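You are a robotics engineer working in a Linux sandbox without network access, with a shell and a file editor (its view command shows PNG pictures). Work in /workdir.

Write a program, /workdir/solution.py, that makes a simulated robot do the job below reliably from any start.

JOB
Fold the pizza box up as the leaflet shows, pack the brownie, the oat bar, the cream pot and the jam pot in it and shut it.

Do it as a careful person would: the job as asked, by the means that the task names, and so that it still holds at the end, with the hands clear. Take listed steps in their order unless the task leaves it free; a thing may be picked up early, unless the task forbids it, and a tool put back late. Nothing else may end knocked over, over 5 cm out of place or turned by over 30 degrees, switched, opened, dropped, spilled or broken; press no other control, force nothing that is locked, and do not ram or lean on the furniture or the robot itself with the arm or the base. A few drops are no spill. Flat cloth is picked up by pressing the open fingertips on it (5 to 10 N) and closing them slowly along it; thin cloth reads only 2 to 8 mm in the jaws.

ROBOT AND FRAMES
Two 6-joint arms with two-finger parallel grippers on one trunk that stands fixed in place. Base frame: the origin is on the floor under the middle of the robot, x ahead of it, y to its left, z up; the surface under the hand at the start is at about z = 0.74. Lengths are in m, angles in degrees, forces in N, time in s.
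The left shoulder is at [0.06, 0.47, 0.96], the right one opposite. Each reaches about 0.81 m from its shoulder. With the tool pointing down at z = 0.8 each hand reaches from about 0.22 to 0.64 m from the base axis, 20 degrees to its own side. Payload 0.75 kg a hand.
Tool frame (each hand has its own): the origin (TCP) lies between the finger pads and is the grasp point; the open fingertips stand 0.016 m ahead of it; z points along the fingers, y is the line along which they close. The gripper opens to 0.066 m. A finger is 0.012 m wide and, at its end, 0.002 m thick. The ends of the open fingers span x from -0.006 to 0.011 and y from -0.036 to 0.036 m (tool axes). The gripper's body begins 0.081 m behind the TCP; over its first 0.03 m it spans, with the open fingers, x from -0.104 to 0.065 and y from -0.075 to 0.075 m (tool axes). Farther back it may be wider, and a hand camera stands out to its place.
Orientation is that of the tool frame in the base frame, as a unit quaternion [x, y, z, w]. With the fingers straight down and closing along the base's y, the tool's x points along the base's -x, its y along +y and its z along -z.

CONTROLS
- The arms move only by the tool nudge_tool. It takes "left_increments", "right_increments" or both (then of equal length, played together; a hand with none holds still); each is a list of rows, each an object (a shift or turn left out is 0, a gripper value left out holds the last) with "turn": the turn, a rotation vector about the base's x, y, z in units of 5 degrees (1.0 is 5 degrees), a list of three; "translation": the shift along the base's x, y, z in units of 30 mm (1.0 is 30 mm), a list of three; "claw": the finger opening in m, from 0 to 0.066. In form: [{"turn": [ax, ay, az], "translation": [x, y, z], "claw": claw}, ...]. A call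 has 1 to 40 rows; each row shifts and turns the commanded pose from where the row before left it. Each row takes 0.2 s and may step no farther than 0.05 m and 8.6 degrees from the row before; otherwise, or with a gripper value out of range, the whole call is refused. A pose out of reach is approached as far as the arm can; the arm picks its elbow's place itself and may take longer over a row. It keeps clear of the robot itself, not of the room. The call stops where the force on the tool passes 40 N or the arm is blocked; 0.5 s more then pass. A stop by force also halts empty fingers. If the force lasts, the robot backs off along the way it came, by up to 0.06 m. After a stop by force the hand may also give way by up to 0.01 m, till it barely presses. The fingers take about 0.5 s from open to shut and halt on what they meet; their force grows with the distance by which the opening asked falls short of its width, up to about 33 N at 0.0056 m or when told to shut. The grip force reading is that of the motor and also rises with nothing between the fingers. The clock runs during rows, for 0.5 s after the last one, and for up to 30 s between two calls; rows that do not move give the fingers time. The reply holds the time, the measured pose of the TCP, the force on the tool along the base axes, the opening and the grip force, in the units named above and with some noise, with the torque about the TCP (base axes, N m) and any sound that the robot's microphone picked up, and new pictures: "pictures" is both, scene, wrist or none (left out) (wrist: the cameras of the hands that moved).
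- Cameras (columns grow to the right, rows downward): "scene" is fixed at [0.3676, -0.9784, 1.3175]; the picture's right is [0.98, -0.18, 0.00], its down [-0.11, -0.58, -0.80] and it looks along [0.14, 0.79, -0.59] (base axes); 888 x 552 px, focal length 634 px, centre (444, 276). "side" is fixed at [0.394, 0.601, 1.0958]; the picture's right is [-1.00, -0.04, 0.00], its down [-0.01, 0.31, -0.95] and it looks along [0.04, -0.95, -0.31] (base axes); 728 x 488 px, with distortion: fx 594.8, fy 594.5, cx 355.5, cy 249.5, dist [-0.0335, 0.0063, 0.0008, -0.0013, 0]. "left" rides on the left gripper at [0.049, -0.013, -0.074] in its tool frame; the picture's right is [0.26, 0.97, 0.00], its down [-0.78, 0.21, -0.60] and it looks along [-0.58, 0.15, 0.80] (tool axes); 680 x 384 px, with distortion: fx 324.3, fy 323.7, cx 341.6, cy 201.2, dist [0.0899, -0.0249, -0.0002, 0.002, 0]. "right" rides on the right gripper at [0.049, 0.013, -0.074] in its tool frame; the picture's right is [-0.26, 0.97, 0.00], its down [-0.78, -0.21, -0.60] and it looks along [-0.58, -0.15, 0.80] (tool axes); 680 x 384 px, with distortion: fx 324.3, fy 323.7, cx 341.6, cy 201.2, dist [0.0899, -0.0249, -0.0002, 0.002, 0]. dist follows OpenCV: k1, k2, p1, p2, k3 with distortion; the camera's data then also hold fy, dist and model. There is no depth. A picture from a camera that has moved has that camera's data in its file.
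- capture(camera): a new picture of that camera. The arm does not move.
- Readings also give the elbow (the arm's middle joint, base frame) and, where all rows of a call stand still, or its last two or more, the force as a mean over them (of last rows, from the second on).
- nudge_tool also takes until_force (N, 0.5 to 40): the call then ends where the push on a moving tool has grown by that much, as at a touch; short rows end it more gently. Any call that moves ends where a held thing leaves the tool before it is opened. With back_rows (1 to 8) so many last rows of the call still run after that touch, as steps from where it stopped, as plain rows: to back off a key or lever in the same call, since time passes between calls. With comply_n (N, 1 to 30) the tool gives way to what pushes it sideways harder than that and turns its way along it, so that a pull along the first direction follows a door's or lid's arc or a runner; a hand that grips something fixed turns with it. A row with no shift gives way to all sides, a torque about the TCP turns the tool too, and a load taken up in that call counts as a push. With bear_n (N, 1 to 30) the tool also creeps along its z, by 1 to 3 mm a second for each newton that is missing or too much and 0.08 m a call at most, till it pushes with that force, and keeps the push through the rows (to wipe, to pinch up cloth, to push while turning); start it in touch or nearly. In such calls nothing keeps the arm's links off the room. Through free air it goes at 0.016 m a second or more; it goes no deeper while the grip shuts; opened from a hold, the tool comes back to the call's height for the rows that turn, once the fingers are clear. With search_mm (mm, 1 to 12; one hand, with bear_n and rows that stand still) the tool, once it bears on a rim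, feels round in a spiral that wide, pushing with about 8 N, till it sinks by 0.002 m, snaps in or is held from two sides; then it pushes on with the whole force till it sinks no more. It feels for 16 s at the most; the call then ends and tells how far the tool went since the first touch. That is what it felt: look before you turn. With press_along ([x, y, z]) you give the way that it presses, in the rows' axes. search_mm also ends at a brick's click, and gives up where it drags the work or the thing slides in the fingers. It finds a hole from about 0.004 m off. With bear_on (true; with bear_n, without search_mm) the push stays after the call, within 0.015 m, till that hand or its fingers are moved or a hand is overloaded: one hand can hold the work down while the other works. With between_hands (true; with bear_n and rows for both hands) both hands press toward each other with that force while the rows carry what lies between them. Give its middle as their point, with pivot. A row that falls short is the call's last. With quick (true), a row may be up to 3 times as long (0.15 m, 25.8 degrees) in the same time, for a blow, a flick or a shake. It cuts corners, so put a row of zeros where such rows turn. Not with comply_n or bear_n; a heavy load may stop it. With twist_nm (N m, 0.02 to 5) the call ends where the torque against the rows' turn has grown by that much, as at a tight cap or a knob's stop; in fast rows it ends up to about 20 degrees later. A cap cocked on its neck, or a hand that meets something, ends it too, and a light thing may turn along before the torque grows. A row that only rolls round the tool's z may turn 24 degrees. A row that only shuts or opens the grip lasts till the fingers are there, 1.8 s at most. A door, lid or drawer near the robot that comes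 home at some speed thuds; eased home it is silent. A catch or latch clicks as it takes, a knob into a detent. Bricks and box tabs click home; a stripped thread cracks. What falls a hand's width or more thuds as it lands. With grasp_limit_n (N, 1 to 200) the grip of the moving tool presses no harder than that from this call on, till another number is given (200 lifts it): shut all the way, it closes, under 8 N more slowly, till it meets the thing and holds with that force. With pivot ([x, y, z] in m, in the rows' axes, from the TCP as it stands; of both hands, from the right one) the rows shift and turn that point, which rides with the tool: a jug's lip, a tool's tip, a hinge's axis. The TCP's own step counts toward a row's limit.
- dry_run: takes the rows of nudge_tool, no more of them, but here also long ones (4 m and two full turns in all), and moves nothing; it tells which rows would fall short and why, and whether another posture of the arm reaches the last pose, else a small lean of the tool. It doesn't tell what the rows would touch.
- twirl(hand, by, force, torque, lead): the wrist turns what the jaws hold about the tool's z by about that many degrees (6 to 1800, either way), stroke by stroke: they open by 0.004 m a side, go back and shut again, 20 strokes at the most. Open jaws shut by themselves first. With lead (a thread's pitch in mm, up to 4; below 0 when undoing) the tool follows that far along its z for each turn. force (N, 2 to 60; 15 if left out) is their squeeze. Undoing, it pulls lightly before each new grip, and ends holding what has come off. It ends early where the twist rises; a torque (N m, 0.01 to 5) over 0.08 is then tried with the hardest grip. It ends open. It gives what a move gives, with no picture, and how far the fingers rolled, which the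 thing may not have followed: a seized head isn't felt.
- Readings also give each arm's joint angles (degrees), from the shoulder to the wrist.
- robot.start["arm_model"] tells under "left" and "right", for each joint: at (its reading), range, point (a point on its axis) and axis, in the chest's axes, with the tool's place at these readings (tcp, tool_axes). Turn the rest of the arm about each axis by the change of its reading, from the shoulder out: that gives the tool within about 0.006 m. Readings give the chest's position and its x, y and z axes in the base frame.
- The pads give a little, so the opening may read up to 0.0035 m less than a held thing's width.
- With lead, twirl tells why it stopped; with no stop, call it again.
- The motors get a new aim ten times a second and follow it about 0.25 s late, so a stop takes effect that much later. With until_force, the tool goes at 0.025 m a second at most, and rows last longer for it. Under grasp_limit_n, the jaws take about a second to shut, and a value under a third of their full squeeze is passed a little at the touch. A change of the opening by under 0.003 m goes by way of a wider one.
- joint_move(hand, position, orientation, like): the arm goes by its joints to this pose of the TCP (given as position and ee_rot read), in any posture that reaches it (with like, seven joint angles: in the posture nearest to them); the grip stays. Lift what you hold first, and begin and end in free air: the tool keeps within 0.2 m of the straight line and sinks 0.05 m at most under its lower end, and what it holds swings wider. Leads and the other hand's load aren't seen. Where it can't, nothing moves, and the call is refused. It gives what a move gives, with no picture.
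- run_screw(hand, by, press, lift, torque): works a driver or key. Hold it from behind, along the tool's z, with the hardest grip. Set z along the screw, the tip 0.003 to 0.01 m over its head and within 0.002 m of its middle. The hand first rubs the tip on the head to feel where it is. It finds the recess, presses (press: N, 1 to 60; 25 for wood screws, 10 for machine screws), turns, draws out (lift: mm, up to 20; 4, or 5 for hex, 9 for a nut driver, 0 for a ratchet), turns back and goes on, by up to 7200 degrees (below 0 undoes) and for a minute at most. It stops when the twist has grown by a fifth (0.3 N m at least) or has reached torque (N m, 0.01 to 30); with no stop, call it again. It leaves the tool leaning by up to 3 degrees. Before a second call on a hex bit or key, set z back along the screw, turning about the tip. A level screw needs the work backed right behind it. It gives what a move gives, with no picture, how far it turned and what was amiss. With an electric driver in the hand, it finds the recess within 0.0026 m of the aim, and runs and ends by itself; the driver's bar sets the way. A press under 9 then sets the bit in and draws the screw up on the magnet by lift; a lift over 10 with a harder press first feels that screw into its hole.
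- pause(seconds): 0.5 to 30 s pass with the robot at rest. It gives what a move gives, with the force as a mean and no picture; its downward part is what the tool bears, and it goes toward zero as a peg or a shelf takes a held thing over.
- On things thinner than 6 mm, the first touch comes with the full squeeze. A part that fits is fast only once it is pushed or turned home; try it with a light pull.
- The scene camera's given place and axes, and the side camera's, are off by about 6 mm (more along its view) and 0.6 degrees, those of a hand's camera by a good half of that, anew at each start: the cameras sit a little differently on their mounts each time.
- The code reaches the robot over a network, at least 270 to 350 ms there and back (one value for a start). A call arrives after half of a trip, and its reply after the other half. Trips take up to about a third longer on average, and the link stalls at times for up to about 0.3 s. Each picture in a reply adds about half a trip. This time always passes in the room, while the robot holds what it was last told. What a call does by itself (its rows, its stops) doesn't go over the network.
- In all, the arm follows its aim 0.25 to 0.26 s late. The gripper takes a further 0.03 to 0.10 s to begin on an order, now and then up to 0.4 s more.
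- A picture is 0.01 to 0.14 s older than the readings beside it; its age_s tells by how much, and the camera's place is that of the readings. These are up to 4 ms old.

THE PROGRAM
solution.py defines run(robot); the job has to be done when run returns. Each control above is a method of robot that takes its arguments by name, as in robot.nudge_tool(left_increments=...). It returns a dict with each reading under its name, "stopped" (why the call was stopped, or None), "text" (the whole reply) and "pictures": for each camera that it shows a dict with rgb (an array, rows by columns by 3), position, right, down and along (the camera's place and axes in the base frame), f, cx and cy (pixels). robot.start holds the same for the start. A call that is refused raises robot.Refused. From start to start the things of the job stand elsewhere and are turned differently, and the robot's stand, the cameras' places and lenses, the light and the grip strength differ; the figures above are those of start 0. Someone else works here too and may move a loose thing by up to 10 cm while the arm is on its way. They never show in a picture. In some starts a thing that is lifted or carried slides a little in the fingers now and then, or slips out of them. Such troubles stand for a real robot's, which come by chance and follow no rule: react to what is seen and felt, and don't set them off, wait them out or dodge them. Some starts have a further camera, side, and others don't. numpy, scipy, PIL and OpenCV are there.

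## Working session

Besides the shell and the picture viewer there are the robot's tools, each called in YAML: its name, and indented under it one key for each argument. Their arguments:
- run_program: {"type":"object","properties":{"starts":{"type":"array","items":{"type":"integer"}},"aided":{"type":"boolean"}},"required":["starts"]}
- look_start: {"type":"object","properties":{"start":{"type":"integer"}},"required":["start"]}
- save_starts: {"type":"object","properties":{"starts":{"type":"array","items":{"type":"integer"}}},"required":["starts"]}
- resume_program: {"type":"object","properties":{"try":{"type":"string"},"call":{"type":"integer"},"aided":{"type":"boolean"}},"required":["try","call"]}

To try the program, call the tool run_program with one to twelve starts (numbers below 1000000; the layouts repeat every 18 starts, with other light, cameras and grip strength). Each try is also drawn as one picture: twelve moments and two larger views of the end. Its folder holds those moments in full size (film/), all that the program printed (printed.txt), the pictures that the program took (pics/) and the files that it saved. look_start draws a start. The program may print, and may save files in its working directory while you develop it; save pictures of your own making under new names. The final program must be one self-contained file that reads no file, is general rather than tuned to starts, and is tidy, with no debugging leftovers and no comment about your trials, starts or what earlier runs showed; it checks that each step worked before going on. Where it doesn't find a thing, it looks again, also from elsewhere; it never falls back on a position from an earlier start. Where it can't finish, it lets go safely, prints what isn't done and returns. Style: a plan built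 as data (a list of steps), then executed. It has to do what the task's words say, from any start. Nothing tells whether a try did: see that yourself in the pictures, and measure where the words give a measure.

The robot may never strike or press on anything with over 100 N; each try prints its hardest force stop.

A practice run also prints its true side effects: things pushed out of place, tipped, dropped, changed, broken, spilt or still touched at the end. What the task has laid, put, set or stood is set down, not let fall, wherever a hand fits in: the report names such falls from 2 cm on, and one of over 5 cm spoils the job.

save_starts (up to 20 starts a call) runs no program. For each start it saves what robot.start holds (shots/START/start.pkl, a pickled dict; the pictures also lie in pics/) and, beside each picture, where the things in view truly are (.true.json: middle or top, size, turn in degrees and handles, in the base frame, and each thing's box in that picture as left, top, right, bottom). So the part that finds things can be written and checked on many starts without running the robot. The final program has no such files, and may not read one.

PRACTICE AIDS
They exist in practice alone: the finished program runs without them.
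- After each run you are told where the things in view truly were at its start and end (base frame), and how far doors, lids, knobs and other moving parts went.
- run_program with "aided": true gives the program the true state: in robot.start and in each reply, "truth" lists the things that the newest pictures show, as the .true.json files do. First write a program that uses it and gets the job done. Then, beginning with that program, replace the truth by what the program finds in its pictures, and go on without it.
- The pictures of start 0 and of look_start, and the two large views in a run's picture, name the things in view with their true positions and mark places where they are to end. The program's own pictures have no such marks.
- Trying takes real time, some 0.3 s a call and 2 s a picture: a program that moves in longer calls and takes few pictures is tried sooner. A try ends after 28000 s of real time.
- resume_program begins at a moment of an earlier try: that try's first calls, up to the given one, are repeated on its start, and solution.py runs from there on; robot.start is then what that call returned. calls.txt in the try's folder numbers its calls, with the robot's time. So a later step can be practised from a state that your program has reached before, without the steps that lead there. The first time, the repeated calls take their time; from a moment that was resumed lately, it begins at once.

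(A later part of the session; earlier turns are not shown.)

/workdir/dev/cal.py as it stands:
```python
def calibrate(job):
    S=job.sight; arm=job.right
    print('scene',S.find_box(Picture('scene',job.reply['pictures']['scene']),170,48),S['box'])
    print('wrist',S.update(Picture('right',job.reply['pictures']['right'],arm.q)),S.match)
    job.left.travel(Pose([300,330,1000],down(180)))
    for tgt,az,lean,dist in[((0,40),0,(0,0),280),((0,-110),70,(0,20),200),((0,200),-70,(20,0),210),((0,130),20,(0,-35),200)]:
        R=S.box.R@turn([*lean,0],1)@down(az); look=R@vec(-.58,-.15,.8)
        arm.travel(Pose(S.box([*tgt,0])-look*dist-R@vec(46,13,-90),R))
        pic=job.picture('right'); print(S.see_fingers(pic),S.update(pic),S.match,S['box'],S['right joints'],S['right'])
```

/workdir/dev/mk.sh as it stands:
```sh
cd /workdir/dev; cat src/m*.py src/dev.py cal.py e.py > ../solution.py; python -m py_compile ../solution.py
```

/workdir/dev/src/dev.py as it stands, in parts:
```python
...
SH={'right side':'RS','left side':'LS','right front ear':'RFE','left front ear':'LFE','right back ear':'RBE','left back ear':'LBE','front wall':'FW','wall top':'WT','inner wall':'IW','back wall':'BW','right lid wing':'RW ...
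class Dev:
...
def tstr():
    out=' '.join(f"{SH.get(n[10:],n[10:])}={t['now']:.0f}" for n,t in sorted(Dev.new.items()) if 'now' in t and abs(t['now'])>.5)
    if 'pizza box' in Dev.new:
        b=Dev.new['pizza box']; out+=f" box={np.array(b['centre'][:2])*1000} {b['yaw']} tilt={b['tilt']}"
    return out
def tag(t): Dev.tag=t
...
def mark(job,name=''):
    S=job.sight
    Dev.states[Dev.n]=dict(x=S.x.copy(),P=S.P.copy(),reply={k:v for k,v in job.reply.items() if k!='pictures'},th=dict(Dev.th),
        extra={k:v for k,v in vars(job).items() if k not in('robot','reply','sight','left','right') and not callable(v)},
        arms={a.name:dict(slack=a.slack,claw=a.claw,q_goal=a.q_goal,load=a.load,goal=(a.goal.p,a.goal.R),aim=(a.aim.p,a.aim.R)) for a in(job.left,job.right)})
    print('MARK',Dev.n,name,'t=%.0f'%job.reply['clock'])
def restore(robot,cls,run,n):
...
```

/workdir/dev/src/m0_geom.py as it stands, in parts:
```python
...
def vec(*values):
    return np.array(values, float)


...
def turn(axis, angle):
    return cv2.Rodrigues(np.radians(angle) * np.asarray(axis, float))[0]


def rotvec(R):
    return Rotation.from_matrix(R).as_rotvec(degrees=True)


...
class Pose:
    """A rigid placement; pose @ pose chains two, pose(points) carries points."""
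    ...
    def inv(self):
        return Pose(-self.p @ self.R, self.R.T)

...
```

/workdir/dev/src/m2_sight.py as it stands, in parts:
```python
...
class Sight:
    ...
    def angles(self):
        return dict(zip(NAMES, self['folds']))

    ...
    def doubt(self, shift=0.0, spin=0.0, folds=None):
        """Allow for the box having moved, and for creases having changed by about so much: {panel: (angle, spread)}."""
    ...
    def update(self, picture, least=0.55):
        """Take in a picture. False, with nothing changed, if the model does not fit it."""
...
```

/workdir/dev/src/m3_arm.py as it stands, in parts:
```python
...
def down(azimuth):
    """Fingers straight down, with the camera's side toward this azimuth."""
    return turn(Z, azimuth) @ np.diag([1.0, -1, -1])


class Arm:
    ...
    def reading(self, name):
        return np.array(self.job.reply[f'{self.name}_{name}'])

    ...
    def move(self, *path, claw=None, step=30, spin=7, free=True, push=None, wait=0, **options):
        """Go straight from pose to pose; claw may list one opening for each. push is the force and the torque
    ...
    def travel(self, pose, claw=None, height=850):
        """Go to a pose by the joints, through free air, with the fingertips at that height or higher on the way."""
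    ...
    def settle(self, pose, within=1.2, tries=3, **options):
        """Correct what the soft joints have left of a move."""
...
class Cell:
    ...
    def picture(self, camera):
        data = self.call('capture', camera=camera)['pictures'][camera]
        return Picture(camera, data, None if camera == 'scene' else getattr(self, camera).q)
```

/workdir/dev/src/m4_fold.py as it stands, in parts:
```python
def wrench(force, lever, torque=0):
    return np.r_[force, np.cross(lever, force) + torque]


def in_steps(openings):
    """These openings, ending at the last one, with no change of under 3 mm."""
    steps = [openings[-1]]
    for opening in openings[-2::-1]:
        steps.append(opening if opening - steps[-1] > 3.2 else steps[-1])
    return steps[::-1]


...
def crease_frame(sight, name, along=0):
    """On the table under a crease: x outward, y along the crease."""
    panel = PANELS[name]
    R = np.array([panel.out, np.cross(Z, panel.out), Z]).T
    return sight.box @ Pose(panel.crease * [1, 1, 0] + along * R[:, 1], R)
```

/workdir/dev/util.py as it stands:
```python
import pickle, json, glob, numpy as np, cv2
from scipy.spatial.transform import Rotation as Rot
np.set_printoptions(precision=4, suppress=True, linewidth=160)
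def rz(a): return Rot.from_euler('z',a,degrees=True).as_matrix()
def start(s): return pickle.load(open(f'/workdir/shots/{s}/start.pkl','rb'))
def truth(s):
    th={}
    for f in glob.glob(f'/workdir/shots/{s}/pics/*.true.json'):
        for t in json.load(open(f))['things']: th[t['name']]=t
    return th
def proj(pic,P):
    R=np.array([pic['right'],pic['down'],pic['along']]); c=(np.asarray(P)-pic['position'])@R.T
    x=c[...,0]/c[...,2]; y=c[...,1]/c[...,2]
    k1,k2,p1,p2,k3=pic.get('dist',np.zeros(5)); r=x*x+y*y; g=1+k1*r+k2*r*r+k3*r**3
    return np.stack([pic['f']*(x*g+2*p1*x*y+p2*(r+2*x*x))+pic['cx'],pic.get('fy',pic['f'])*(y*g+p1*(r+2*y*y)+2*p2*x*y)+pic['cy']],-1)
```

resume_program:
  try: "017_start0"
  call: 9
  aided: true

```text
start 0: the program ran to its end; ended at 121 s after 57 calls; force stops 3, the hardest at 44 N; side effects: none; picture: runs/019_start0/film.png
truly, at the start (base frame, m): pizza box middle [0.462, -0.25, 0.741], turned 169.0 degrees; brownie middle [0.557, 0.09, 0.757], turned -98.0 degrees; pizza box inside top [0.462, -0.252, 0.743], turned 169.0 degrees; oat bar middle [0.535, 0.0, 0.755], turned -15.0 degrees; cream pot middle [0.449, 0.113, 0.755], turned -102.0 degrees; jam pot middle [0.431, 0.025, 0.755], turned -102.0 degrees; pizza box right side middle [0.356, -0.23, 0.741], turned to 0.0 degrees (shut 90.0, open 0.0); pizza box right front ear middle [0.378, -0.116, 0.741], turned to -0.0 degrees (shut 90.0, open 0.0); pizza box front wall middle [0.484, -0.139, 0.741], turned to -0.0 degrees (shut 90.0, open 0.0); pizza box wall top middle [0.488, -0.114, 0.741], turned to 0.0 degrees (shut 90.0, open 0.0); pizza box right back ear middle [0.335, -0.34, 0.741], turned to 0.0 degrees (shut 90.0,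 open 0.0); pizza box back wall middle [0.441, -0.361, 0.741], turned to -0.0 degrees (shut 90.0, open 0.0); pizza box inner wall middle [0.493, -0.09, 0.741], turned to 0.0 degrees (shut 90.0, open 0.0); snack tray middle [0.494, 0.057, 0.742], turned -102.0 degrees; pizza box left side middle [0.569, -0.27, 0.741], turned to 0.0 degrees (shut 90.0, open 0.0); pizza box left front ear middle [0.59, -0.157, 0.741], turned to -0.0 degrees (shut 90.0, open 0.0)
truly, at the end (base frame, m): pizza box middle [0.483, -0.256, 0.741], turned 169.0 degrees; brownie middle [0.557, 0.09, 0.757], turned -98.0 degrees; pizza box inside top [0.483, -0.257, 0.743], turned 169.0 degrees; oat bar middle [0.535, 0.0, 0.755], turned -15.0 degrees; cream pot middle [0.449, 0.113, 0.755], turned -102.0 degrees; jam pot middle [0.431, 0.025, 0.755], turned -102.0 degrees; pizza box right side middle [0.379, -0.234, 0.75], turned to 23.5 degrees (shut 90.0, open 0.0); pizza box right back ear middle [0.357, -0.345, 0.75], turned to 0.6 degrees (shut 90.0, open 0.0); pizza box right front ear middle [0.402, -0.121, 0.75], turned to 0.2 degrees (shut 90.0, open 0.0); pizza box front wall middle [0.505, -0.144, 0.742], turned to 0.4 degrees (shut 90.0, open 0.0); pizza box back wall middle [0.46, -0.367, 0.741], turned to 0.0 degrees (shut 90.0, open 0.0); pizza box wall top middle [0.51, -0.12, 0.742], turned to -0.0 degrees (shut 90.0, open 0.0); pizza box inner wall middle [0.515, -0.096, 0.742], turned to -0.0 degrees (shut 90.0, open 0.0); pizza box right lid wing middle [0.342, -0.456, 0.742], turned to 0.1 degrees (shut 90.0, open 0.0); pizza box left side middle [0.589, -0.277, 0.742], turned to 0.9 degrees (shut 90.0, open 0.0); pizza box lid middle [0.439, -0.472, 0.741], turned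 to -0.0 degrees (shut 90.0, open 0.0)
truly, parts that move: pizza box right side turns from 90 (shut) to 0 (open) degrees: 0 at the start, 0 to 50.7 on the way, 23.5 at the end; pizza box right front ear turns from 90 (shut) to 0 (open) degrees: -0 at the start, -0 to 0.3 on the way, 0.2 at the end; pizza box front wall turns from 90 (shut) to 0 (open) degrees: -0 at the start, -0 to 0.4 on the way, 0.4 at the end; pizza box wall top turns from 90 (shut) to 0 (open) degrees: 0 at the start, 0 to 0 on the way, -0 at the end; pizza box right back ear turns from 90 (shut) to 0 (open) degrees: 0 at the start, 0 to 0.6 on the way, 0.6 at the end; pizza box back wall turns from 90 (shut) to 0 (open) degrees: -0 at the start, -0 to 0.3 on the way, 0 at the end; pizza box inner wall turns from 90 (shut) to 0 (open) degrees: 0 at the start, 0 to 0 on the way, -0 at the end; pizza box left side turns from 90 (shut) to 0 (open) degrees: 0 at the start, 0 to 1.3 on the way, 0.9 at the end
 454. -249.] 170.0 tilt=0
   want 41.0 54.9 19
31 LS0 r p=[-91.7   0.8  11.9] d=[ 2.3  0.8 -3.5] dr=[ 0.3  0.1 -0.2] F=[-5. -1. 26.] T=[ 3. -4. -2.] w=37.0 g=0.1   LS=1 box=[ 452. -249.] 169.0 tilt=0
   want 58.0 51.8 22
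32 LS0 r p=[-89.1   0.1  16.9] d=[ 0.2  0.1 -2.8] dr=[-0.3  0.4  0.3] F=[-9. -1. 18.] T=[-1. -0.  1.] w=36.3 g=0.0   LS=1 box=[ 452. -249.] 169.0 tilt=0
  see True True [ 446.8 -247.8  740.6  170.4] {'LS': 19.6} | LBE=1 LS=1 box=[ 447. -248.] 170.0 tilt=0
MARK 37  t=71
43 RS0 r p=[102.   -0.9   1.6] d=[-0.5 -0.9 -0.1] dr=[-0.3  0.5 -0.3] F=[ 1. -0.  5.] T=[-1.  4. -1.] w=65.9 g=0.0 stopped in row 4 (right hand): the force on the tool passed its limit at 42 N (the reading  
44 RS0 r p=[99.9  2.8  1.8] d=[1.3 2.8 0. ] dr=[ 0.3 -0.1  0.5] F=[ 8. -0. 20.] T=[-1.  6.  1.] w=59.2 g=16.4   
   want w 60.3
   want 17.0 57.7 19
45 RS0 r p=[98.9  2.5  8. ] d=[1.  2.5 0. ] dr=[-0.4  0.5  0.4] F=[14.  7. 31.] T=[ 1. 10.  1.] w=58.5 g=16.9   LS=1 RBE=1 RS=17 box=[ 446. -250.] 170.0 tilt=0
   want 31.0 56.3 22
46 RS0 r p=[98.3  2.3 13. ] d=[2.4 2.3 0.3] dr=[-0.4 -0.4  0.2] F=[15.  3. 32.] T=[1. 4. 1.] w=52.2 g=15.6   LS=1 RBE=1 RS=30 box=[ 448. -250.] 170.0 tilt=0
   want 44.0 54.3 24
47 RS0 r p=[94.9  1.6 13.6] d=[ 1.9  1.6 -2.9] dr=[-0.1 -0.4 -0.3] F=[12.  3. 29.] T=[ 1.  2. -1.] w=37.7 g=0.0   LS=1 RBE=1 RS=11 box=[ 452. -251.] 170.0 tilt=0
  see True True [ 463.9 -250.1  740.6  170. ] {'RS': 11.8} | LS=1 RBE=1 RS=11 box=[ 464. -251.] 170.0 tilt=0
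MARK 52  t=97
57 RS11 r p=[101.2  -1.4   2.3] d=[-0.8 -1.4 -0.1] dr=[-0.4  0.4 -0.1] F=[2. 1. 6.] T=[-0.  4. -0.] w=65.1 g=0.0 stopped in row 4 (right hand): the force on the tool passed its limit at 44 N (the reading  
58 RS11 r p=[99.1  0.9  2.4] d=[1.1 0.9 0. ] dr=[ 0.  -0.1  0.2] F=[ 8. -2. 23.] T=[ 2.  2. -0.] w=52.5 g=15.7   
   want w 59.1
   want 32.0 55.2 20
59 RS11 r p=[97.1  0.8  9.5] d=[ 0.8  0.8 -0.2] dr=[-0.1  0.3  0.3] F=[15.  6. 32.] T=[1. 7. 0.] w=51.1 g=17.2   LS=1 RBE=1 RS=31 box=[ 467. -252.] 170.0 tilt=0
   want 50.0 52.4 23
60 RS11 r p=[95.1  0.6 13.3] d=[ 2.2  0.6 -1.6] dr=[-0.4 -0.1 -0.1] F=[15.  3. 28.] T=[1. 5. 0.] w=40.7 g=11.1   LS=1 RBE=1 RS=38 box=[ 473. -254.] 169.0 tilt=0
   want 67.0 48.7 26
61 RS11 r p=[90.4  0.3 17.4] d=[ 2.2  0.3 -1.3] dr=[-0.2 -0.5 -0.2] F=[17.  7. 30.] T=[ 0.  1. -0.] w=39.6 g=13.1   LS=1 RBE=1 RS=51 box=[ 475. -254.] 169.0 tilt=0
  see True True [ 482.1 -254.8  740.6  168.9] {'RS': 24.4} | LS=1 RBE=1 RS=24 box=[ 483. -256.] 169.0 tilt=0
MARK 66  t=120
```

```bash
cd /workdir/dev; head -24 ../runs/019_start0/printed.txt | cut -c1-200; python3 v.py 19 3 600 16-18:r 45-47:r 59-61:r
```

```text
14 LS0 r p=[-103.3   -1.1    1.8] d=[-0.8 -1.1  0.1] dr=[-0.3  0.2  0.2] F=[-2. -1. 37.] T=[  3. -15.   1.] w=65.9 g=0.7   
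15 LS0 r p=[-97.   -0.4   2.2] d=[ 1.6 -0.4  0.4] dr=[-0.2  0.2 -0.1] F=[-13.  -4.  19.] T=[-0. -4. -1.] w=58.8 g=11.6   
   want w 60.3
   want 17.0 57.7 16
16 LS0 r p=[-88.3  -1.2   6.7] d=[ 9.6 -1.2 -1.4] dr=[ 0.2 -0.5  0.3] F=[ 4.  4. 27.] T=[ 1. -5.  0.] w=40.3 g=0.3    box=[ 461. -249.] 169.0 tilt=0
   want 31.0 56.3 18
17 LS0 r p=[-86.6  -1.2   9.7] d=[ 9.4 -1.2 -2.9] dr=[ 0.2 -0.7  0.3] F=[-5. -4. 23.] T=[ 2. -4. -1.] w=37.4 g=0.0    box=[ 461. -249.] 169.0 tilt=0
   want 44.0 54.3 20
18 LS0 r p=[-85.2  -1.2  12.8] d=[ 7.8 -1.2 -3.8] dr=[ 0.2 -0.4  0.3] F=[-5. -3. 22.] T=[ 2. -3. -3.] w=36.6 g=0.0    box=[ 461. -249.] 169.0 tilt=0
  see True True [ 459.2 -248.9  740.6  169.5] {'LS': 20.1} |  box=[ 459. -249.] 169.0 tilt=0
MARK 23  t=50
28 LS0 r p=[-105.1    0.2    1.8] d=[-2.6  0.2  0. ] dr=[-0.7  0.3 -0.1] F=[-3. -2. 37.] T=[  2. -15.   0.] w=65.9 g=1.7   
29 LS0 r p=[-99.9   0.3   2.2] d=[-1.2  0.3  0.4] dr=[-0.6  0.3 -0.1] F=[-16.  -6.  21.] T=[ 0. -4. -0.] w=57.3 g=11.8   
   want w 60.3
   want 23.0 57.2 17
30 LS0 r p=[-98.    0.7   2.8] d=[-0.8  0.7 -7.1] dr=[ -0.7 -16.3   0. ] F=[8. 5. 0.] T=[-1.  1. -0.] w=56.2 g=0.1 stopped in row 2 (right hand): the force on the tool passed its limit at 40 N (the re
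   want 41.0 54.9 19
31 LS0 r p=[-91.7   0.8  11.9] d=[ 2.3  0.8 -3.5] dr=[ 0.3  0.1 -0.2] F=[-5. -1. 26.] T=[ 3. -4. -2.] w=37.0 g=0.1   LS=1 box=[ 452. -249.] 169.0 tilt=0
   want 58.0 51.8 22
32 LS0 r p=[-89.1   0.1  16.9] d=[ 0.2  0.1 -2.8] dr=[-0.3  0.4  0.3] F=[-9. -1. 18.] T=[-1. -0.  1.] w=36.3 g=0.0   LS=1 box=[ 452. -249.] 169.0 tilt=0
  see True True [ 446.8 -247.8  740.6  170.4] {'LS': 19.6} | LBE=1 LS=1 box=[ 447. -248.] 170.0 tilt=0
MARK 37  t=71
43 RS0 r p=[102.   -0.9   1.6] d=[-0.5 -0.9 -0.1] dr=[-0.3  0.5 -0.3] F=[ 1. -0.  5.] T=[-1.  4. -1.] w=65.9 g=0.0 stopped in row 4 (right hand): the force on the tool passed its limit at 42 N (the re
44 RS0 r p=[99.9  2.8  1.8] d=[1.3 2.8 0. ] dr=[ 0.3 -0.1  0.5] F=[ 8. -0. 20.] T=[-1.  6.  1.] w=59.2 g=16.4   
```

View /workdir/dev/a.png

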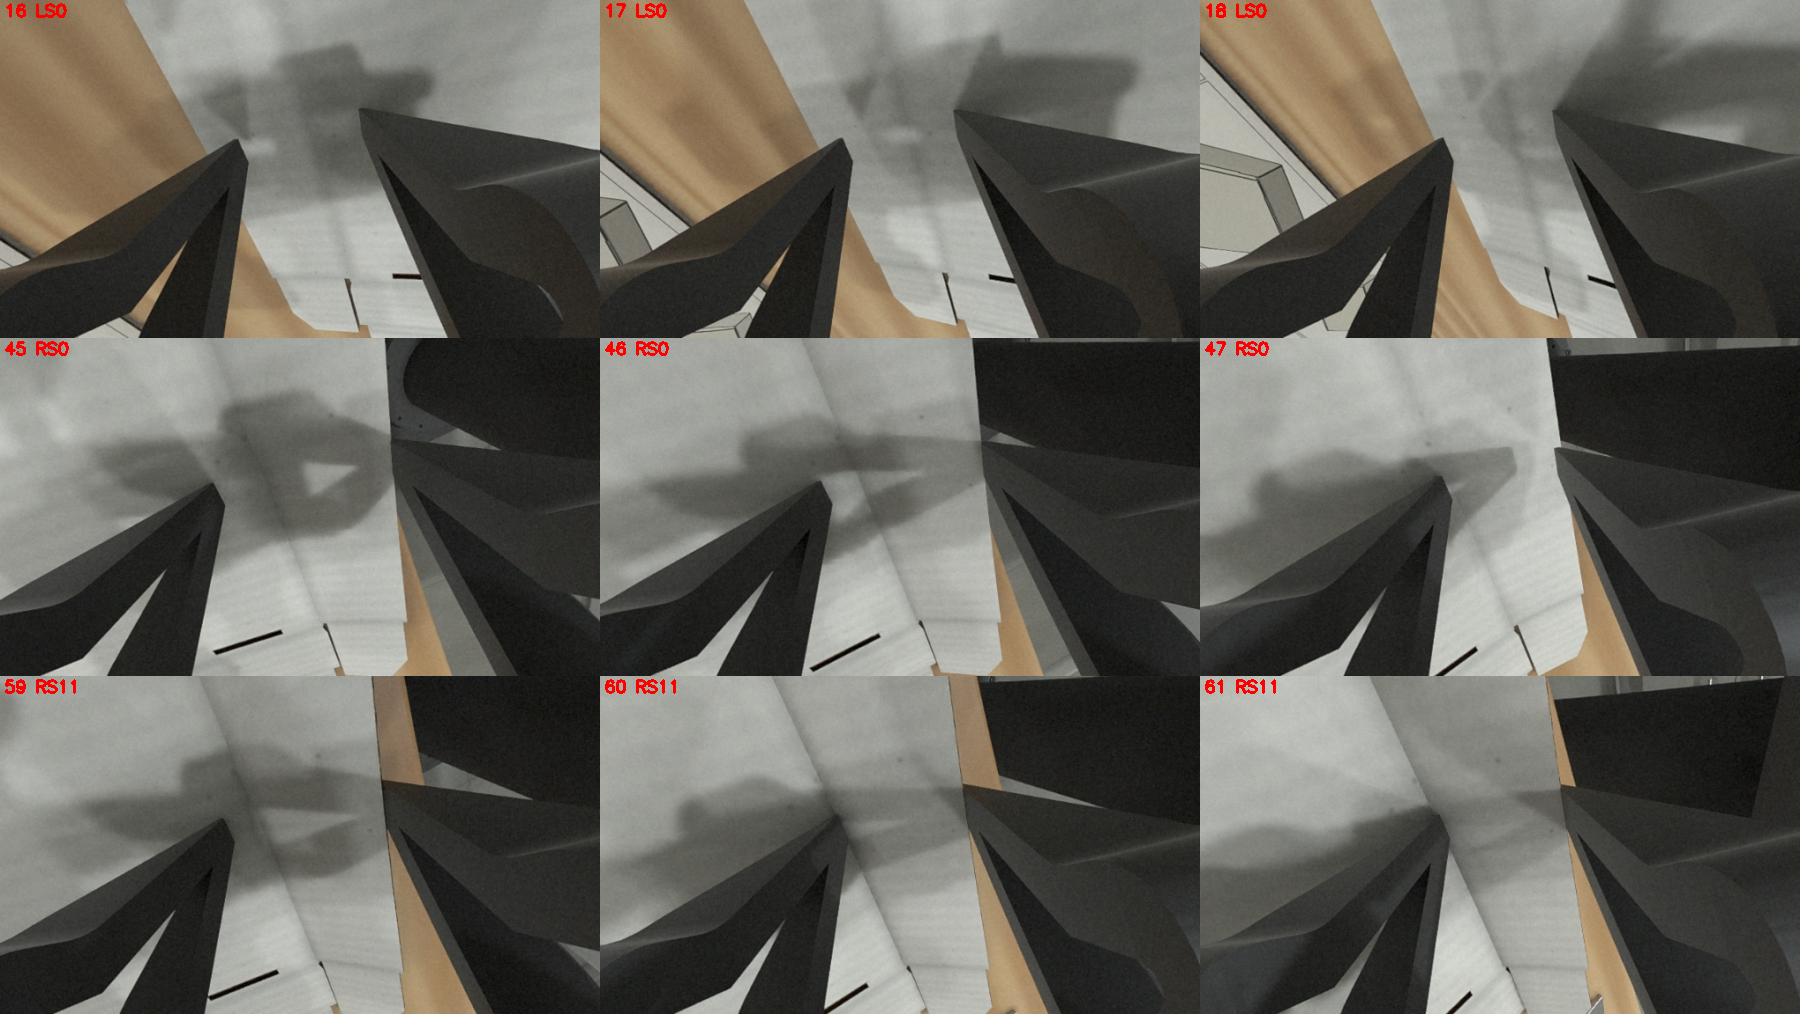

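```bash
cd /workdir/dev; cat > e.py <<'EOF'
def trial(job,name,l0,G,N,P,L=43.3,inside=17,side=1,roll=8):
    S=job.sight; arm=job.right; F=crease_frame(S,name,0)
    def pose(lean,w):
        R=turn(-Y,lean); return F@Pose(vec(-inside,0,3)+R[:,0]*w/2,R@down(90*side))
    def push(p,n,inw=0,m=0): return wrench(F.R@vec(-inw,0,-n),F([-inside,0,3])-p.p,-m*F.R[:,1])
    w=L+inside; P0=pose(l0,66); Dev.loud=False
    if np.linalg.norm(arm.goal.p-P0.p)>60: arm.travel(P0+40*Z,claw=66); arm.move(P0+14*Z,step=15)
    arm.settle(P0+7*Z,tries=2)
    bear=dict(free=False,bear_n=N,press_along=[0,0,-1])
    def st():
        now=F.inv()@arm.pose; y=now.R[:,1]*np.sign(now.R[0,1]); a,b=now.p-y*arm.width/2,now.p+y*arm.width/2
        return f"pin({a[0]:.1f},{a[2]:.1f}) out({b[0]:.1f},{b[2]:.1f}) F={(arm.reading('wrist_force')@F.R)[[0,2]].round()} w={arm.width:.1f} g={arm.reading('finger_force'):.0f}"+(' STOP' if job.reply['stopped'] else '')
    arm.move(P0+1.5*Z,step=4,free=False); arm.move(P0+1*Z,wait=2,push=push(P0,N),free=False); s0=st()
    P1=pose(l0,w-1); c=w-12; arm.move(P1+Z,claw=c,wait=4,push=push(P1,N,P),grasp_limit_n=G,**bear); s1=st()
    path=[pose(l,w-2)+Z for l in np.linspace(l0,roll,5)[1:]]
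    arm.move(*path,claw=c,push=push(path[-1],N,P,200),pictures='wrist',**bear); s2=st(); t=tstr()
    print(f'l0={l0} G={G} N={N} P={P}:',s0,'|',s1,'|',s2,t)
    arm.move(pose(0,arm.width)+Z,push=np.zeros(6),free=False,grasp_limit_n=3,spin=4)
    arm.move(pose(0,60)+7*Z,claw=66,wait=1,grasp_limit_n=200)
    S.doubt(4,1.5,{name:(1,2)}); S.update(job.picture('right'))
def main(robot):
    job=restore(robot,Cell,'017',9)
    for l0,G,N,P in [(-2.5,14,20,5),(-3.5,14,20,5),(-4.5,14,20,5),(-2.5,8,20,2),(-3.5,8,20,2),(-2.5,20,20,5),(-3.5,20,20,5),(-1.5,14,20,5),(-3,11,14,2),(-3,14,20,0)]:
        trial(job,'left side',l0,G,N,P,side=-1)
EOF
sh mk.sh
```

```text
(no output)
```

resume_program:
  try: "017_start0"
  call: 9
  aided: true

```text
start 0: the program ran to its end; ended at 151 s after 89 calls; force stops 0; side effects: snack box is still touched; picture: runs/020_start0/film.png
truly, at the start (base frame, m): pizza box middle [0.462, -0.25, 0.741], turned 169.0 degrees; brownie middle [0.557, 0.09, 0.757], turned -98.0 degrees; pizza box inside top [0.462, -0.252, 0.743], turned 169.0 degrees; oat bar middle [0.535, 0.0, 0.755], turned -15.0 degrees; cream pot middle [0.449, 0.113, 0.755], turned -102.0 degrees; jam pot middle [0.431, 0.025, 0.755], turned -102.0 degrees; pizza box right side middle [0.356, -0.23, 0.741], turned to 0.0 degrees (shut 90.0, open 0.0); pizza box right front ear middle [0.378, -0.116, 0.741], turned to -0.0 degrees (shut 90.0, open 0.0); pizza box front wall middle [0.484, -0.139, 0.741], turned to -0.0 degrees (shut 90.0, open 0.0); pizza box wall top middle [0.488, -0.114, 0.741], turned to 0.0 degrees (shut 90.0, open 0.0); pizza box right back ear middle [0.335, -0.34, 0.741], turned to 0.0 degrees (shut 90.0, open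 0.0); pizza box back wall middle [0.441, -0.361, 0.741], turned to -0.0 degrees (shut 90.0, open 0.0); pizza box inner wall middle [0.493, -0.09, 0.741], turned to 0.0 degrees (shut 90.0, open 0.0); snack tray middle [0.494, 0.057, 0.742], turned -102.0 degrees; pizza box left side middle [0.569, -0.27, 0.741], turned to 0.0 degrees (shut 90.0, open 0.0); pizza box left front ear middle [0.59, -0.157, 0.741], turned to -0.0 degrees (shut 90.0, open 0.0)
truly, at the end (base frame, m): pizza box middle [0.409, -0.237, 0.741], turned 172.0 degrees; brownie middle [0.557, 0.09, 0.757], turned -98.0 degrees; pizza box inside top [0.409, -0.238, 0.743], turned 172.0 degrees; oat bar middle [0.535, 0.0, 0.755], turned -15.0 degrees; cream pot middle [0.449, 0.113, 0.755], turned -102.0 degrees; jam pot middle [0.431, 0.025, 0.755], turned -102.0 degrees; pizza box left side middle [0.516, -0.251, 0.742], turned to 0.2 degrees (shut 90.0, open 0.0); pizza box left front ear middle [0.532, -0.137, 0.742], turned to 0.4 degrees (shut 90.0, open 0.0); pizza box left back ear middle [0.501, -0.363, 0.742], turned to 0.6 degrees (shut 90.0, open 0.0); pizza box front wall middle [0.425, -0.124, 0.742], turned to 0.1 degrees (shut 90.0, open 0.0); pizza box back wall middle [0.394, -0.349, 0.741], turned to 0.0 degrees (shut 90.0, open 0.0); pizza box wall top middle [0.428, -0.1, 0.742], turned to -0.1 degrees (shut 90.0, open 0.0); pizza box inner wall middle [0.431, -0.075, 0.742], turned to -0.0 degrees (shut 90.0, open 0.0); pizza box right side middle [0.302, -0.222, 0.742], turned to 0.3 degrees (shut 90.0, open 0.0); pizza box left lid wing middle [0.476, -0.472, 0.742], turned to 0.2 degrees (shut 90.0, open 0.0); pizza box right front ear middle [0.318, -0.108, 0.742],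 turned to 0.2 degrees (shut 90.0, open 0.0)
truly, parts that move: pizza box right side turns from 90 (shut) to 0 (open) degrees: 0 at the start, 0 to 0.3 on the way, 0.3 at the end; pizza box right front ear turns from 90 (shut) to 0 (open) degrees: -0 at the start, -0 to 0.3 on the way, 0.2 at the end; pizza box front wall turns from 90 (shut) to 0 (open) degrees: -0 at the start, -0 to 0.4 on the way, 0.1 at the end; pizza box wall top turns from 90 (shut) to 0 (open) degrees: 0 at the start, -0.1 to 0 on the way, -0.1 at the end; pizza box right back ear turns from 90 (shut) to 0 (open) degrees: 0 at the start, 0 to 0 on the way, 0 at the end; pizza box back wall turns from 90 (shut) to 0 (open) degrees: -0 at the start, -0 to 0.1 on the way, 0 at the end; pizza box inner wall turns from 90 (shut) to 0 (open) degrees: 0 at the start, 0 to 0 on the way, -0 at the end; pizza box left side turns from 90 (shut) to 0 (open) degrees: 0 at the start, 0 to 14.3 on the way, 0.2 at the end
l0=-2.5 G=14 N=20 P=5: pin(-15.0,3.1) out(50.9,1.1) F=[ 4. 22.] w=65.9 g=0 | pin(-17.5,3.4) out(38.7,1.2) F=[ 7. 14.] w=56.2 g=13 | pin(-17.1,3.3) out(30.5,9.9) F=[-2. 25.] w=48.1 g=0  box=[ 459. -250.] 169.0 tilt=0
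l0=-3.5 G=14 N=20 P=5: pin(-16.1,4.0) out(49.3,0.5) F=[ 1. 23.] w=65.5 g=0 | pin(-13.6,3.4) out(37.7,0.5) F=[ 7. 16.] w=51.4 g=10 | pin(-13.7,3.4) out(36.1,10.5) F=[11. 25.] w=50.3 g=6 LS=14 box=[ 454. -249.] 169.0 tilt=0
l0=-4.5 G=14 N=20 P=5: pin(-15.9,5.0) out(49.0,0.5) F=[ 6. 27.] w=65.1 g=0 | pin(-9.9,3.8) out(40.0,0.8) F=[14. 16.] w=50.0 g=4 | pin(-10.8,3.6) out(36.1,10.4) F=[12. 23.] w=47.4 g=0 LS=1 box=[ 445. -247.] 170.0 tilt=0
l0=-2.5 G=8 N=20 P=2: pin(-16.5,3.2) out(49.3,0.5) F=[ 7. 19.] w=65.9 g=0 | pin(-19.1,3.4) out(39.3,0.8) F=[11. 13.] w=58.5 g=6 | pin(-18.2,3.2) out(30.6,9.8) F=[-3. 26.] w=49.2 g=2  box=[ 438. -246.] 170.0 tilt=0
l0=-3.5 G=8 N=20 P=2: pin(-15.1,4.1) out(49.9,0.7) F=[-1. 23.] w=65.1 g=0 | pin(-15.4,3.4) out(43.1,0.5) F=[13. 13.] w=58.5 g=9 | pin(-15.7,3.4) out(32.4,10.0) F=[-3. 28.] w=48.5 g=1  box=[ 439. -245.] 170.0 tilt=0
l0=-2.5 G=20 N=20 P=5: pin(-16.8,3.4) out(48.2,0.7) F=[12. 26.] w=65.1 g=0 | pin(-16.2,3.6) out(37.1,1.0) F=[11. 17.] w=53.3 g=18 | pin(-15.3,3.5) out(34.5,10.1) F=[ 8. 24.] w=50.3 g=8 LS=14 box=[ 430. -243.] 171.0 tilt=0
l0=-3.5 G=20 N=20 P=5: pin(-16.3,3.9) out(48.7,0.3) F=[ 5. 25.] w=65.1 g=0 | pin(-12.6,3.6) out(37.3,0.8) F=[15. 16.] w=50.0 g=6 | pin(-12.6,3.5) out(34.3,10.2) F=[ 9. 24.] w=47.4 g=0  box=[ 422. -242.] 171.0 tilt=0
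l0=-1.5 G=14 N=20 P=5: pin(-18.4,3.5) out(47.1,2.3) F=[10. 13.] w=65.5 g=0 | pin(-19.8,3.5) out(34.5,2.3) F=[ 9. 12.] w=54.4 g=13 | pin(-19.4,3.3) out(33.4,10.5) F=[ 3. 24.] w=53.3 g=11 LBE=1 LS=10 box=[ 410. -241.] 172.0 tilt=0
l0=-3 G=11 N=14 P=2: pin(-14.6,3.4) out(51.2,0.5) F=[ 3. 16.] w=65.9 g=0 | pin(-17.0,3.6) out(40.7,0.9) F=[11. 10.] w=57.7 g=10 | pin(-15.9,3.4) out(32.4,10.0) F=[ 0. 21.] w=48.8 g=1 LBE=1 box=[ 412. -239.] 172.0 tilt=0
l0=-3 G=14 N=20 P=0: pin(-17.5,3.9) out(48.3,0.6) F=[ 6. 24.] w=65.9 g=0 | pin(-16.0,3.6) out(42.1,0.8) F=[11. 12.] w=58.1 g=11 | pin(-14.7,3.3) out(34.9,10.0) F=[-1. 26.] w=50.0 g=1 LBE=1 box=[ 411. -238.] 172.0 tilt=0
```

```bash
cd /workdir/dev; cat > e.py <<'EOF'
def look(job,folds={}):
    S=job.sight; S.doubt(8,1.5,folds); pic=job.picture('right'); ok=S.update(pic); t=tstr()
    pic=job.picture('scene'); ok2=S.update(pic)
    print('  see',ok,ok2,S['box'],{SH.get(k,k):round(float(S.angles[k]),1) for k in folds},'|',tstr())
def edge(L,a):
    c,s=np.cos(np.radians(a)),np.sin(np.radians(a)); return vec(L*c+1.5*s,1.5+L*s-1.5*c)
def bite(job,name,start,roll,L=43.3,inside=17,side=1,N=22,P=9,along=0,close=False):
    S=job.sight; arm=job.right; F=crease_frame(S,name,along)
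    def pose(lean,w):
        R=turn(-Y,lean); return F@Pose(vec(-inside,0,4)+R[:,0]*w/2,R@down(90*side))
    def push(p,n,inw=0,m=0): return wrench(F.R@vec(-inw,0,-n),F([-inside,0,3])-p.p,-m*F.R[:,1])
    def st(s):
        now=F.inv()@arm.pose; y=now.R[:,1]*np.sign(now.R[0,1]); a,b=now.p-y*arm.width/2,now.p+y*arm.width/2
        print(Dev.n,Dev.tag,s,f"pin({a[0]:.1f},{a[2]:.1f}) out({b[0]:.1f},{b[2]:.1f}) F={(arm.reading('wrist_force')@F.R)[[0,2]].round()} w={arm.width:.1f} g={arm.reading('finger_force'):.0f}"+(' STOP' if job.reply['stopped'] else ''),tstr())
    e=edge(L,start); w=e[0]+inside-0.087*e[1]; l0=np.degrees((min(2,0.5+e[1]*.15)-3)/w)
    depth=(e-[-inside,3])@[-np.sin(np.radians(l0)),np.cos(np.radians(l0))]
    def chord(lean,ins):
        A=np.arange(0,130,.5); C=np.array([edge(L,a)-[-ins,3] for a in A]); n=np.linalg.norm(C,axis=1); sl=np.arcsin(np.minimum(1,depth/n))
        LEAN=np.degrees(np.arctan2(C[:,1],C[:,0])-sl); return np.interp(lean,LEAN,n*np.cos(sl)-.087*depth),np.interp(lean,LEAN,A)
    w0=min(66,w+7); P0=pose(l0,w0); tag(f'{SH[name]}{start:.0f}'); Dev.loud=False
    if np.linalg.norm(arm.goal.p-P0.p)>90 or np.linalg.norm(rotvec(arm.goal.R@P0.R.T))>60: arm.travel(P0+60*Z,claw=w0)
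    else: arm.move(P0+60*Z,claw=w0)
    arm.move(P0+13*Z,step=15); arm.settle(P0+6*Z,tries=2)
    bear=dict(free=False,bear_n=N,press_along=[0,0,-1])
    arm.move(P0+.5*Z,step=4,free=False); arm.move(P0,wait=2,push=push(P0,N),free=False)
    P1=pose(l0,w-1); arm.move(P1,claw=w-3.5,wait=3,push=push(P1,N,P),**bear); st(f'touch {w:.1f}')
    if close:
        ws=np.linspace(w,2,int((w-2)/3.3)+1)[1:]
        for part in np.array_split(ws,2):
            arm.move(*[pose(0,x) for x in part],claw=[max(0,x-6) for x in part],wait=2,push=push(pose(0,part[-1]),N,3),pictures='wrist',**bear); st(f'close {part[-1]:.0f}')
        leans=np.linspace(0,roll,int(roll/4)+2)[1:]; ws=leans*0+2; claws=ws*0; th=leans+85
    else:
        leans=np.linspace(l0,roll,int(roll/4)+2)[1:]; ws,th=np.array([chord(l,np.interp(l,[l0,28],[inside,1])) for l in leans]).T
        claws=np.array(in_steps(list(ws-6))); ws=ws-2
    for part in np.array_split(np.arange(len(leans)),2):
        path=[pose(leans[i],ws[i]) for i in part]; arm.move(*path,claw=claws[part],push=push(path[-1],N,P if part[0]==0 and not close else 3,300),pictures='wrist',**bear); st(f'want {th[part[-1]]:.0f} {ws[part[-1]]:.1f}')
    l=max(0,roll-28); w=arm.width; w2=min(66,w+12)
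    arm.move(pose(l+5,w),push=push(arm.goal,10),free=False,spin=5)
    arm.move(pose(l,w2-6)+3*Z,claw=w2,wait=2,push=np.zeros(6),free=False)
    arm.move(arm.goal+-arm.goal.R[:,2]*45,Pose(P0.p+70*Z,P0.R),claw=[arm.claw,66]); Dev.loud=True
    look(job,{name:(th[-1]*.64-8,14)}); mark(job)
    return Dev.th['pizza box '+name]['now']
def main(robot):
    job=restore(robot,Cell,'017',9)
    a=bite(job,'left side',0,42,side=-1)
    a=bite(job,'left side',a,45,side=-1,inside=17 if a<10 else 6)
    a=bite(job,'left side',a,45,side=-1,inside=17 if a<10 else 6)
    if a>30: a=bite(job,'left side',a,45,side=-1,inside=4,close=True)
EOF
sh mk.sh
```

```text
(no output)
```

resume_program:
  try: "017_start0"
  call: 9
  aided: true

```text
start 0: the program ran to its end; ended at 90 s after 40 calls; force stops 2, the hardest at 40 N; side effects: none; picture: runs/021_start0/film.png
truly, at the start (base frame, m): pizza box middle [0.462, -0.25, 0.741], turned 169.0 degrees; brownie middle [0.557, 0.09, 0.757], turned -98.0 degrees; pizza box inside top [0.462, -0.252, 0.743], turned 169.0 degrees; oat bar middle [0.535, 0.0, 0.755], turned -15.0 degrees; cream pot middle [0.449, 0.113, 0.755], turned -102.0 degrees; jam pot middle [0.431, 0.025, 0.755], turned -102.0 degrees; pizza box right side middle [0.356, -0.23, 0.741], turned to 0.0 degrees (shut 90.0, open 0.0); pizza box right front ear middle [0.378, -0.116, 0.741], turned to -0.0 degrees (shut 90.0, open 0.0); pizza box front wall middle [0.484, -0.139, 0.741], turned to -0.0 degrees (shut 90.0, open 0.0); pizza box wall top middle [0.488, -0.114, 0.741], turned to 0.0 degrees (shut 90.0, open 0.0); pizza box right back ear middle [0.335, -0.34, 0.741], turned to 0.0 degrees (shut 90.0, open 0.0); pizza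 box back wall middle [0.441, -0.361, 0.741], turned to -0.0 degrees (shut 90.0, open 0.0); pizza box inner wall middle [0.493, -0.09, 0.741], turned to 0.0 degrees (shut 90.0, open 0.0); snack tray middle [0.494, 0.057, 0.742], turned -102.0 degrees; pizza box left side middle [0.569, -0.27, 0.741], turned to 0.0 degrees (shut 90.0, open 0.0); pizza box left front ear middle [0.59, -0.157, 0.741], turned to -0.0 degrees (shut 90.0, open 0.0)
truly, at the end (base frame, m): pizza box middle [0.423, -0.249, 0.741], turned 171.0 degrees; brownie middle [0.557, 0.09, 0.757], turned -98.0 degrees; pizza box inside top [0.422, -0.251, 0.743], turned 171.0 degrees; oat bar middle [0.535, 0.0, 0.755], turned -15.0 degrees; cream pot middle [0.449, 0.113, 0.755], turned -102.0 degrees; jam pot middle [0.431, 0.025, 0.755], turned -102.0 degrees; pizza box left side middle [0.529, -0.266, 0.742], turned to 1.7 degrees (shut 90.0, open 0.0); pizza box left front ear middle [0.547, -0.152, 0.742], turned to 0.7 degrees (shut 90.0, open 0.0); pizza box left back ear middle [0.511, -0.377, 0.742], turned to 0.7 degrees (shut 90.0, open 0.0); pizza box front wall middle [0.44, -0.137, 0.742], turned to 0.4 degrees (shut 90.0, open 0.0); pizza box back wall middle [0.405, -0.361, 0.742], turned to 0.0 degrees (shut 90.0, open 0.0); pizza box wall top middle [0.444, -0.113, 0.742], turned to -0.0 degrees (shut 90.0, open 0.0); pizza box inner wall middle [0.448, -0.089, 0.742], turned to -0.0 degrees (shut 90.0, open 0.0); pizza box right side middle [0.316, -0.232, 0.742], turned to 0.2 degrees (shut 90.0, open 0.0); pizza box left lid wing middle [0.485, -0.486, 0.742], turned to 0.1 degrees (shut 90.0, open 0.0); pizza box right front ear middle [0.334, -0.118, 0.742], turned to 0.4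 degrees (shut 90.0, open 0.0)
truly, parts that move: pizza box right side turns from 90 (shut) to 0 (open) degrees: 0 at the start, 0 to 0.2 on the way, 0.2 at the end; pizza box right front ear turns from 90 (shut) to 0 (open) degrees: -0 at the start, -0 to 0.4 on the way, 0.4 at the end; pizza box front wall turns from 90 (shut) to 0 (open) degrees: -0 at the start, -0 to 1.1 on the way, 0.4 at the end; pizza box wall top turns from 90 (shut) to 0 (open) degrees: 0 at the start, 0 to 0 on the way, -0 at the end; pizza box right back ear turns from 90 (shut) to 0 (open) degrees: 0 at the start, 0 to 0.2 on the way, 0.2 at the end; pizza box back wall turns from 90 (shut) to 0 (open) degrees: -0 at the start, -0 to 0.5 on the way, 0 at the end; pizza box inner wall turns from 90 (shut) to 0 (open) degrees: 0 at the start, 0 to 0 on the way, -0 at the end; pizza box left side turns from 90 (shut) to 0 (open) degrees: 0 at the start, 0 to 1.8 on the way, 1.7 at the end
16 LS0 touch 60.3 pin(-22.4,3.5) out(37.1,0.7) F=[ 3. 19.] w=59.6 g=10 
17 LS0 want 27 44.7 pin(-16.2,3.8) out(18.8,17.8) F=[14. 22.] w=37.7 g=0 FW=1 LFE=1 box=[ 448. -249.] 170.0 tilt=0
18 LS0 want 46 41.1 pin(-15.5,4.8) out(9.8,28.0) F=[ 3. 27.] w=34.4 g=0 FW=1 LFE=1 box=[ 449. -249.] 170.0 tilt=0
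  see True True [ 446.3 -248.8  740.5  170.2] {'LS': 0.4} | FW=1 LFE=1 box=[ 446. -249.] 170.0 tilt=0
MARK 23  t=50
29 LS0 touch 60.3 pin(-18.9,3.0) out(38.4,0.7) F=[ 8. 21.] w=57.3 g=3 
30 LS0 want 27 44.9 pin(-15.4,5.7) out(29.7,7.5) F=[-7.  1.] w=45.1 g=0 STOP FW=1 LBE=1 LFE=1 LS=1 box=[ 435. -249.] 170.0 tilt=0
31 LS0 want 49 41.0 pin(-11.0,5.0) out(12.9,29.2) F=[10. 23.] w=34.0 g=0 FW=1 LBE=1 LFE=1 LS=1 box=[ 435. -249.] 170.0 tilt=0
  see True True [ 430.8 -249.3  740.5  170.6] {'LS': 2.1} | LBE=1 LFE=1 LS=1 box=[ 431. -249.] 170.0 tilt=0
MARK 36  t=69
42 LS1 touch 60.2 pin(-14.2,2.9) out(44.3,0.0) F=[4. 6.] w=58.5 g=7 STOP 
43 LS1 want 28 44.8 pin(-12.9,3.6) out(22.1,17.8) F=[16. 23.] w=37.7 g=0 LBE=1 LFE=1 LS=2 box=[ 425. -249.] 171.0 tilt=0
44 LS1 want 50 40.9 pin(-13.9,5.1) out(12.5,32.5) F=[ 5. 27.] w=38.1 g=0 LBE=1 LFE=1 LS=2 box=[ 425. -249.] 171.0 tilt=0
  see True True [ 422.  -249.5  740.5  171.3] {'LS': 2.5} | LBE=1 LFE=1 LS=2 box=[ 423. -249.] 171.0 tilt=0
MARK 49  t=89
```

```bash
cd /workdir/dev; cat > e.py <<'EOF'
def look(job,folds={}):
    S=job.sight; S.doubt(8,1.5,folds); pic=job.picture('right'); ok=S.update(pic); t=tstr()
    pic=job.picture('scene'); ok2=S.update(pic)
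    print('  see',ok,ok2,S['box'],{SH.get(k,k):round(float(S.angles[k]),1) for k in folds},'|',tstr())
def edge(L,a):
    c,s=np.cos(np.radians(a)),np.sin(np.radians(a)); return vec(L*c+1.5*s,1.5+L*s-1.5*c)
def main(robot):
    job=restore(robot,Cell,'019',66); S=job.sight; arm=job.right; name='right side'; side=1
    F=crease_frame(S,name,0); a0=S.angles[name]; tag('clamp')
    def held(a,r,lift=2):
        R=turn(-Y,a-90); return F@Pose(vec(0,0,1.5+lift)+R[:,2]*r,R@down(90*side))
    R=turn(-Y,-45); e=edge(43.3,a0); tip=vec(e[0]-(e[1]-1.5)/np.tan(np.radians(40))+2,0,2.5); w=24
    P=F@Pose(tip-R[:,0]*w/2,R@down(90*side)); out=F.R[:,0]
    arm.travel(P+(30*out+25*Z),claw=w); arm.settle(P+25*out); arm.move(P,step=8,pictures='both')
    P1=F@Pose(tip-R[:,0]*4,R@down(90*side)); arm.move(P1,claw=8,step=3,wait=2,pictures='both')
    arm.move(held(45,19),claw=0,step=3,wait=3,free=False,pictures='both')
    a=45
    for b in (90,120,138):
        tag(f'to{b}'); arm.move(*[held(x,19) for x in np.linspace(a,b,9)[1:]],free=False,pictures='both'); 
        back=b-35; arm.move(*[held(x,19) for x in np.linspace(b,back,6)[1:]],free=False); arm.move(arm.goal,claw=24,wait=3,free=False,pictures='both')
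        r=Dev.th['pizza box '+name]['now']; arm.move(held(r,19),free=False); arm.move(arm.goal,claw=0,wait=3,free=False); a=r
    arm.move(arm.goal,claw=24,wait=3,free=False); arm.move(arm.goal+-arm.goal.R[:,2]*60)
    look(job,{name:(a,10)}); mark(job)
EOF
sh mk.sh
```

```text
(no output)
```

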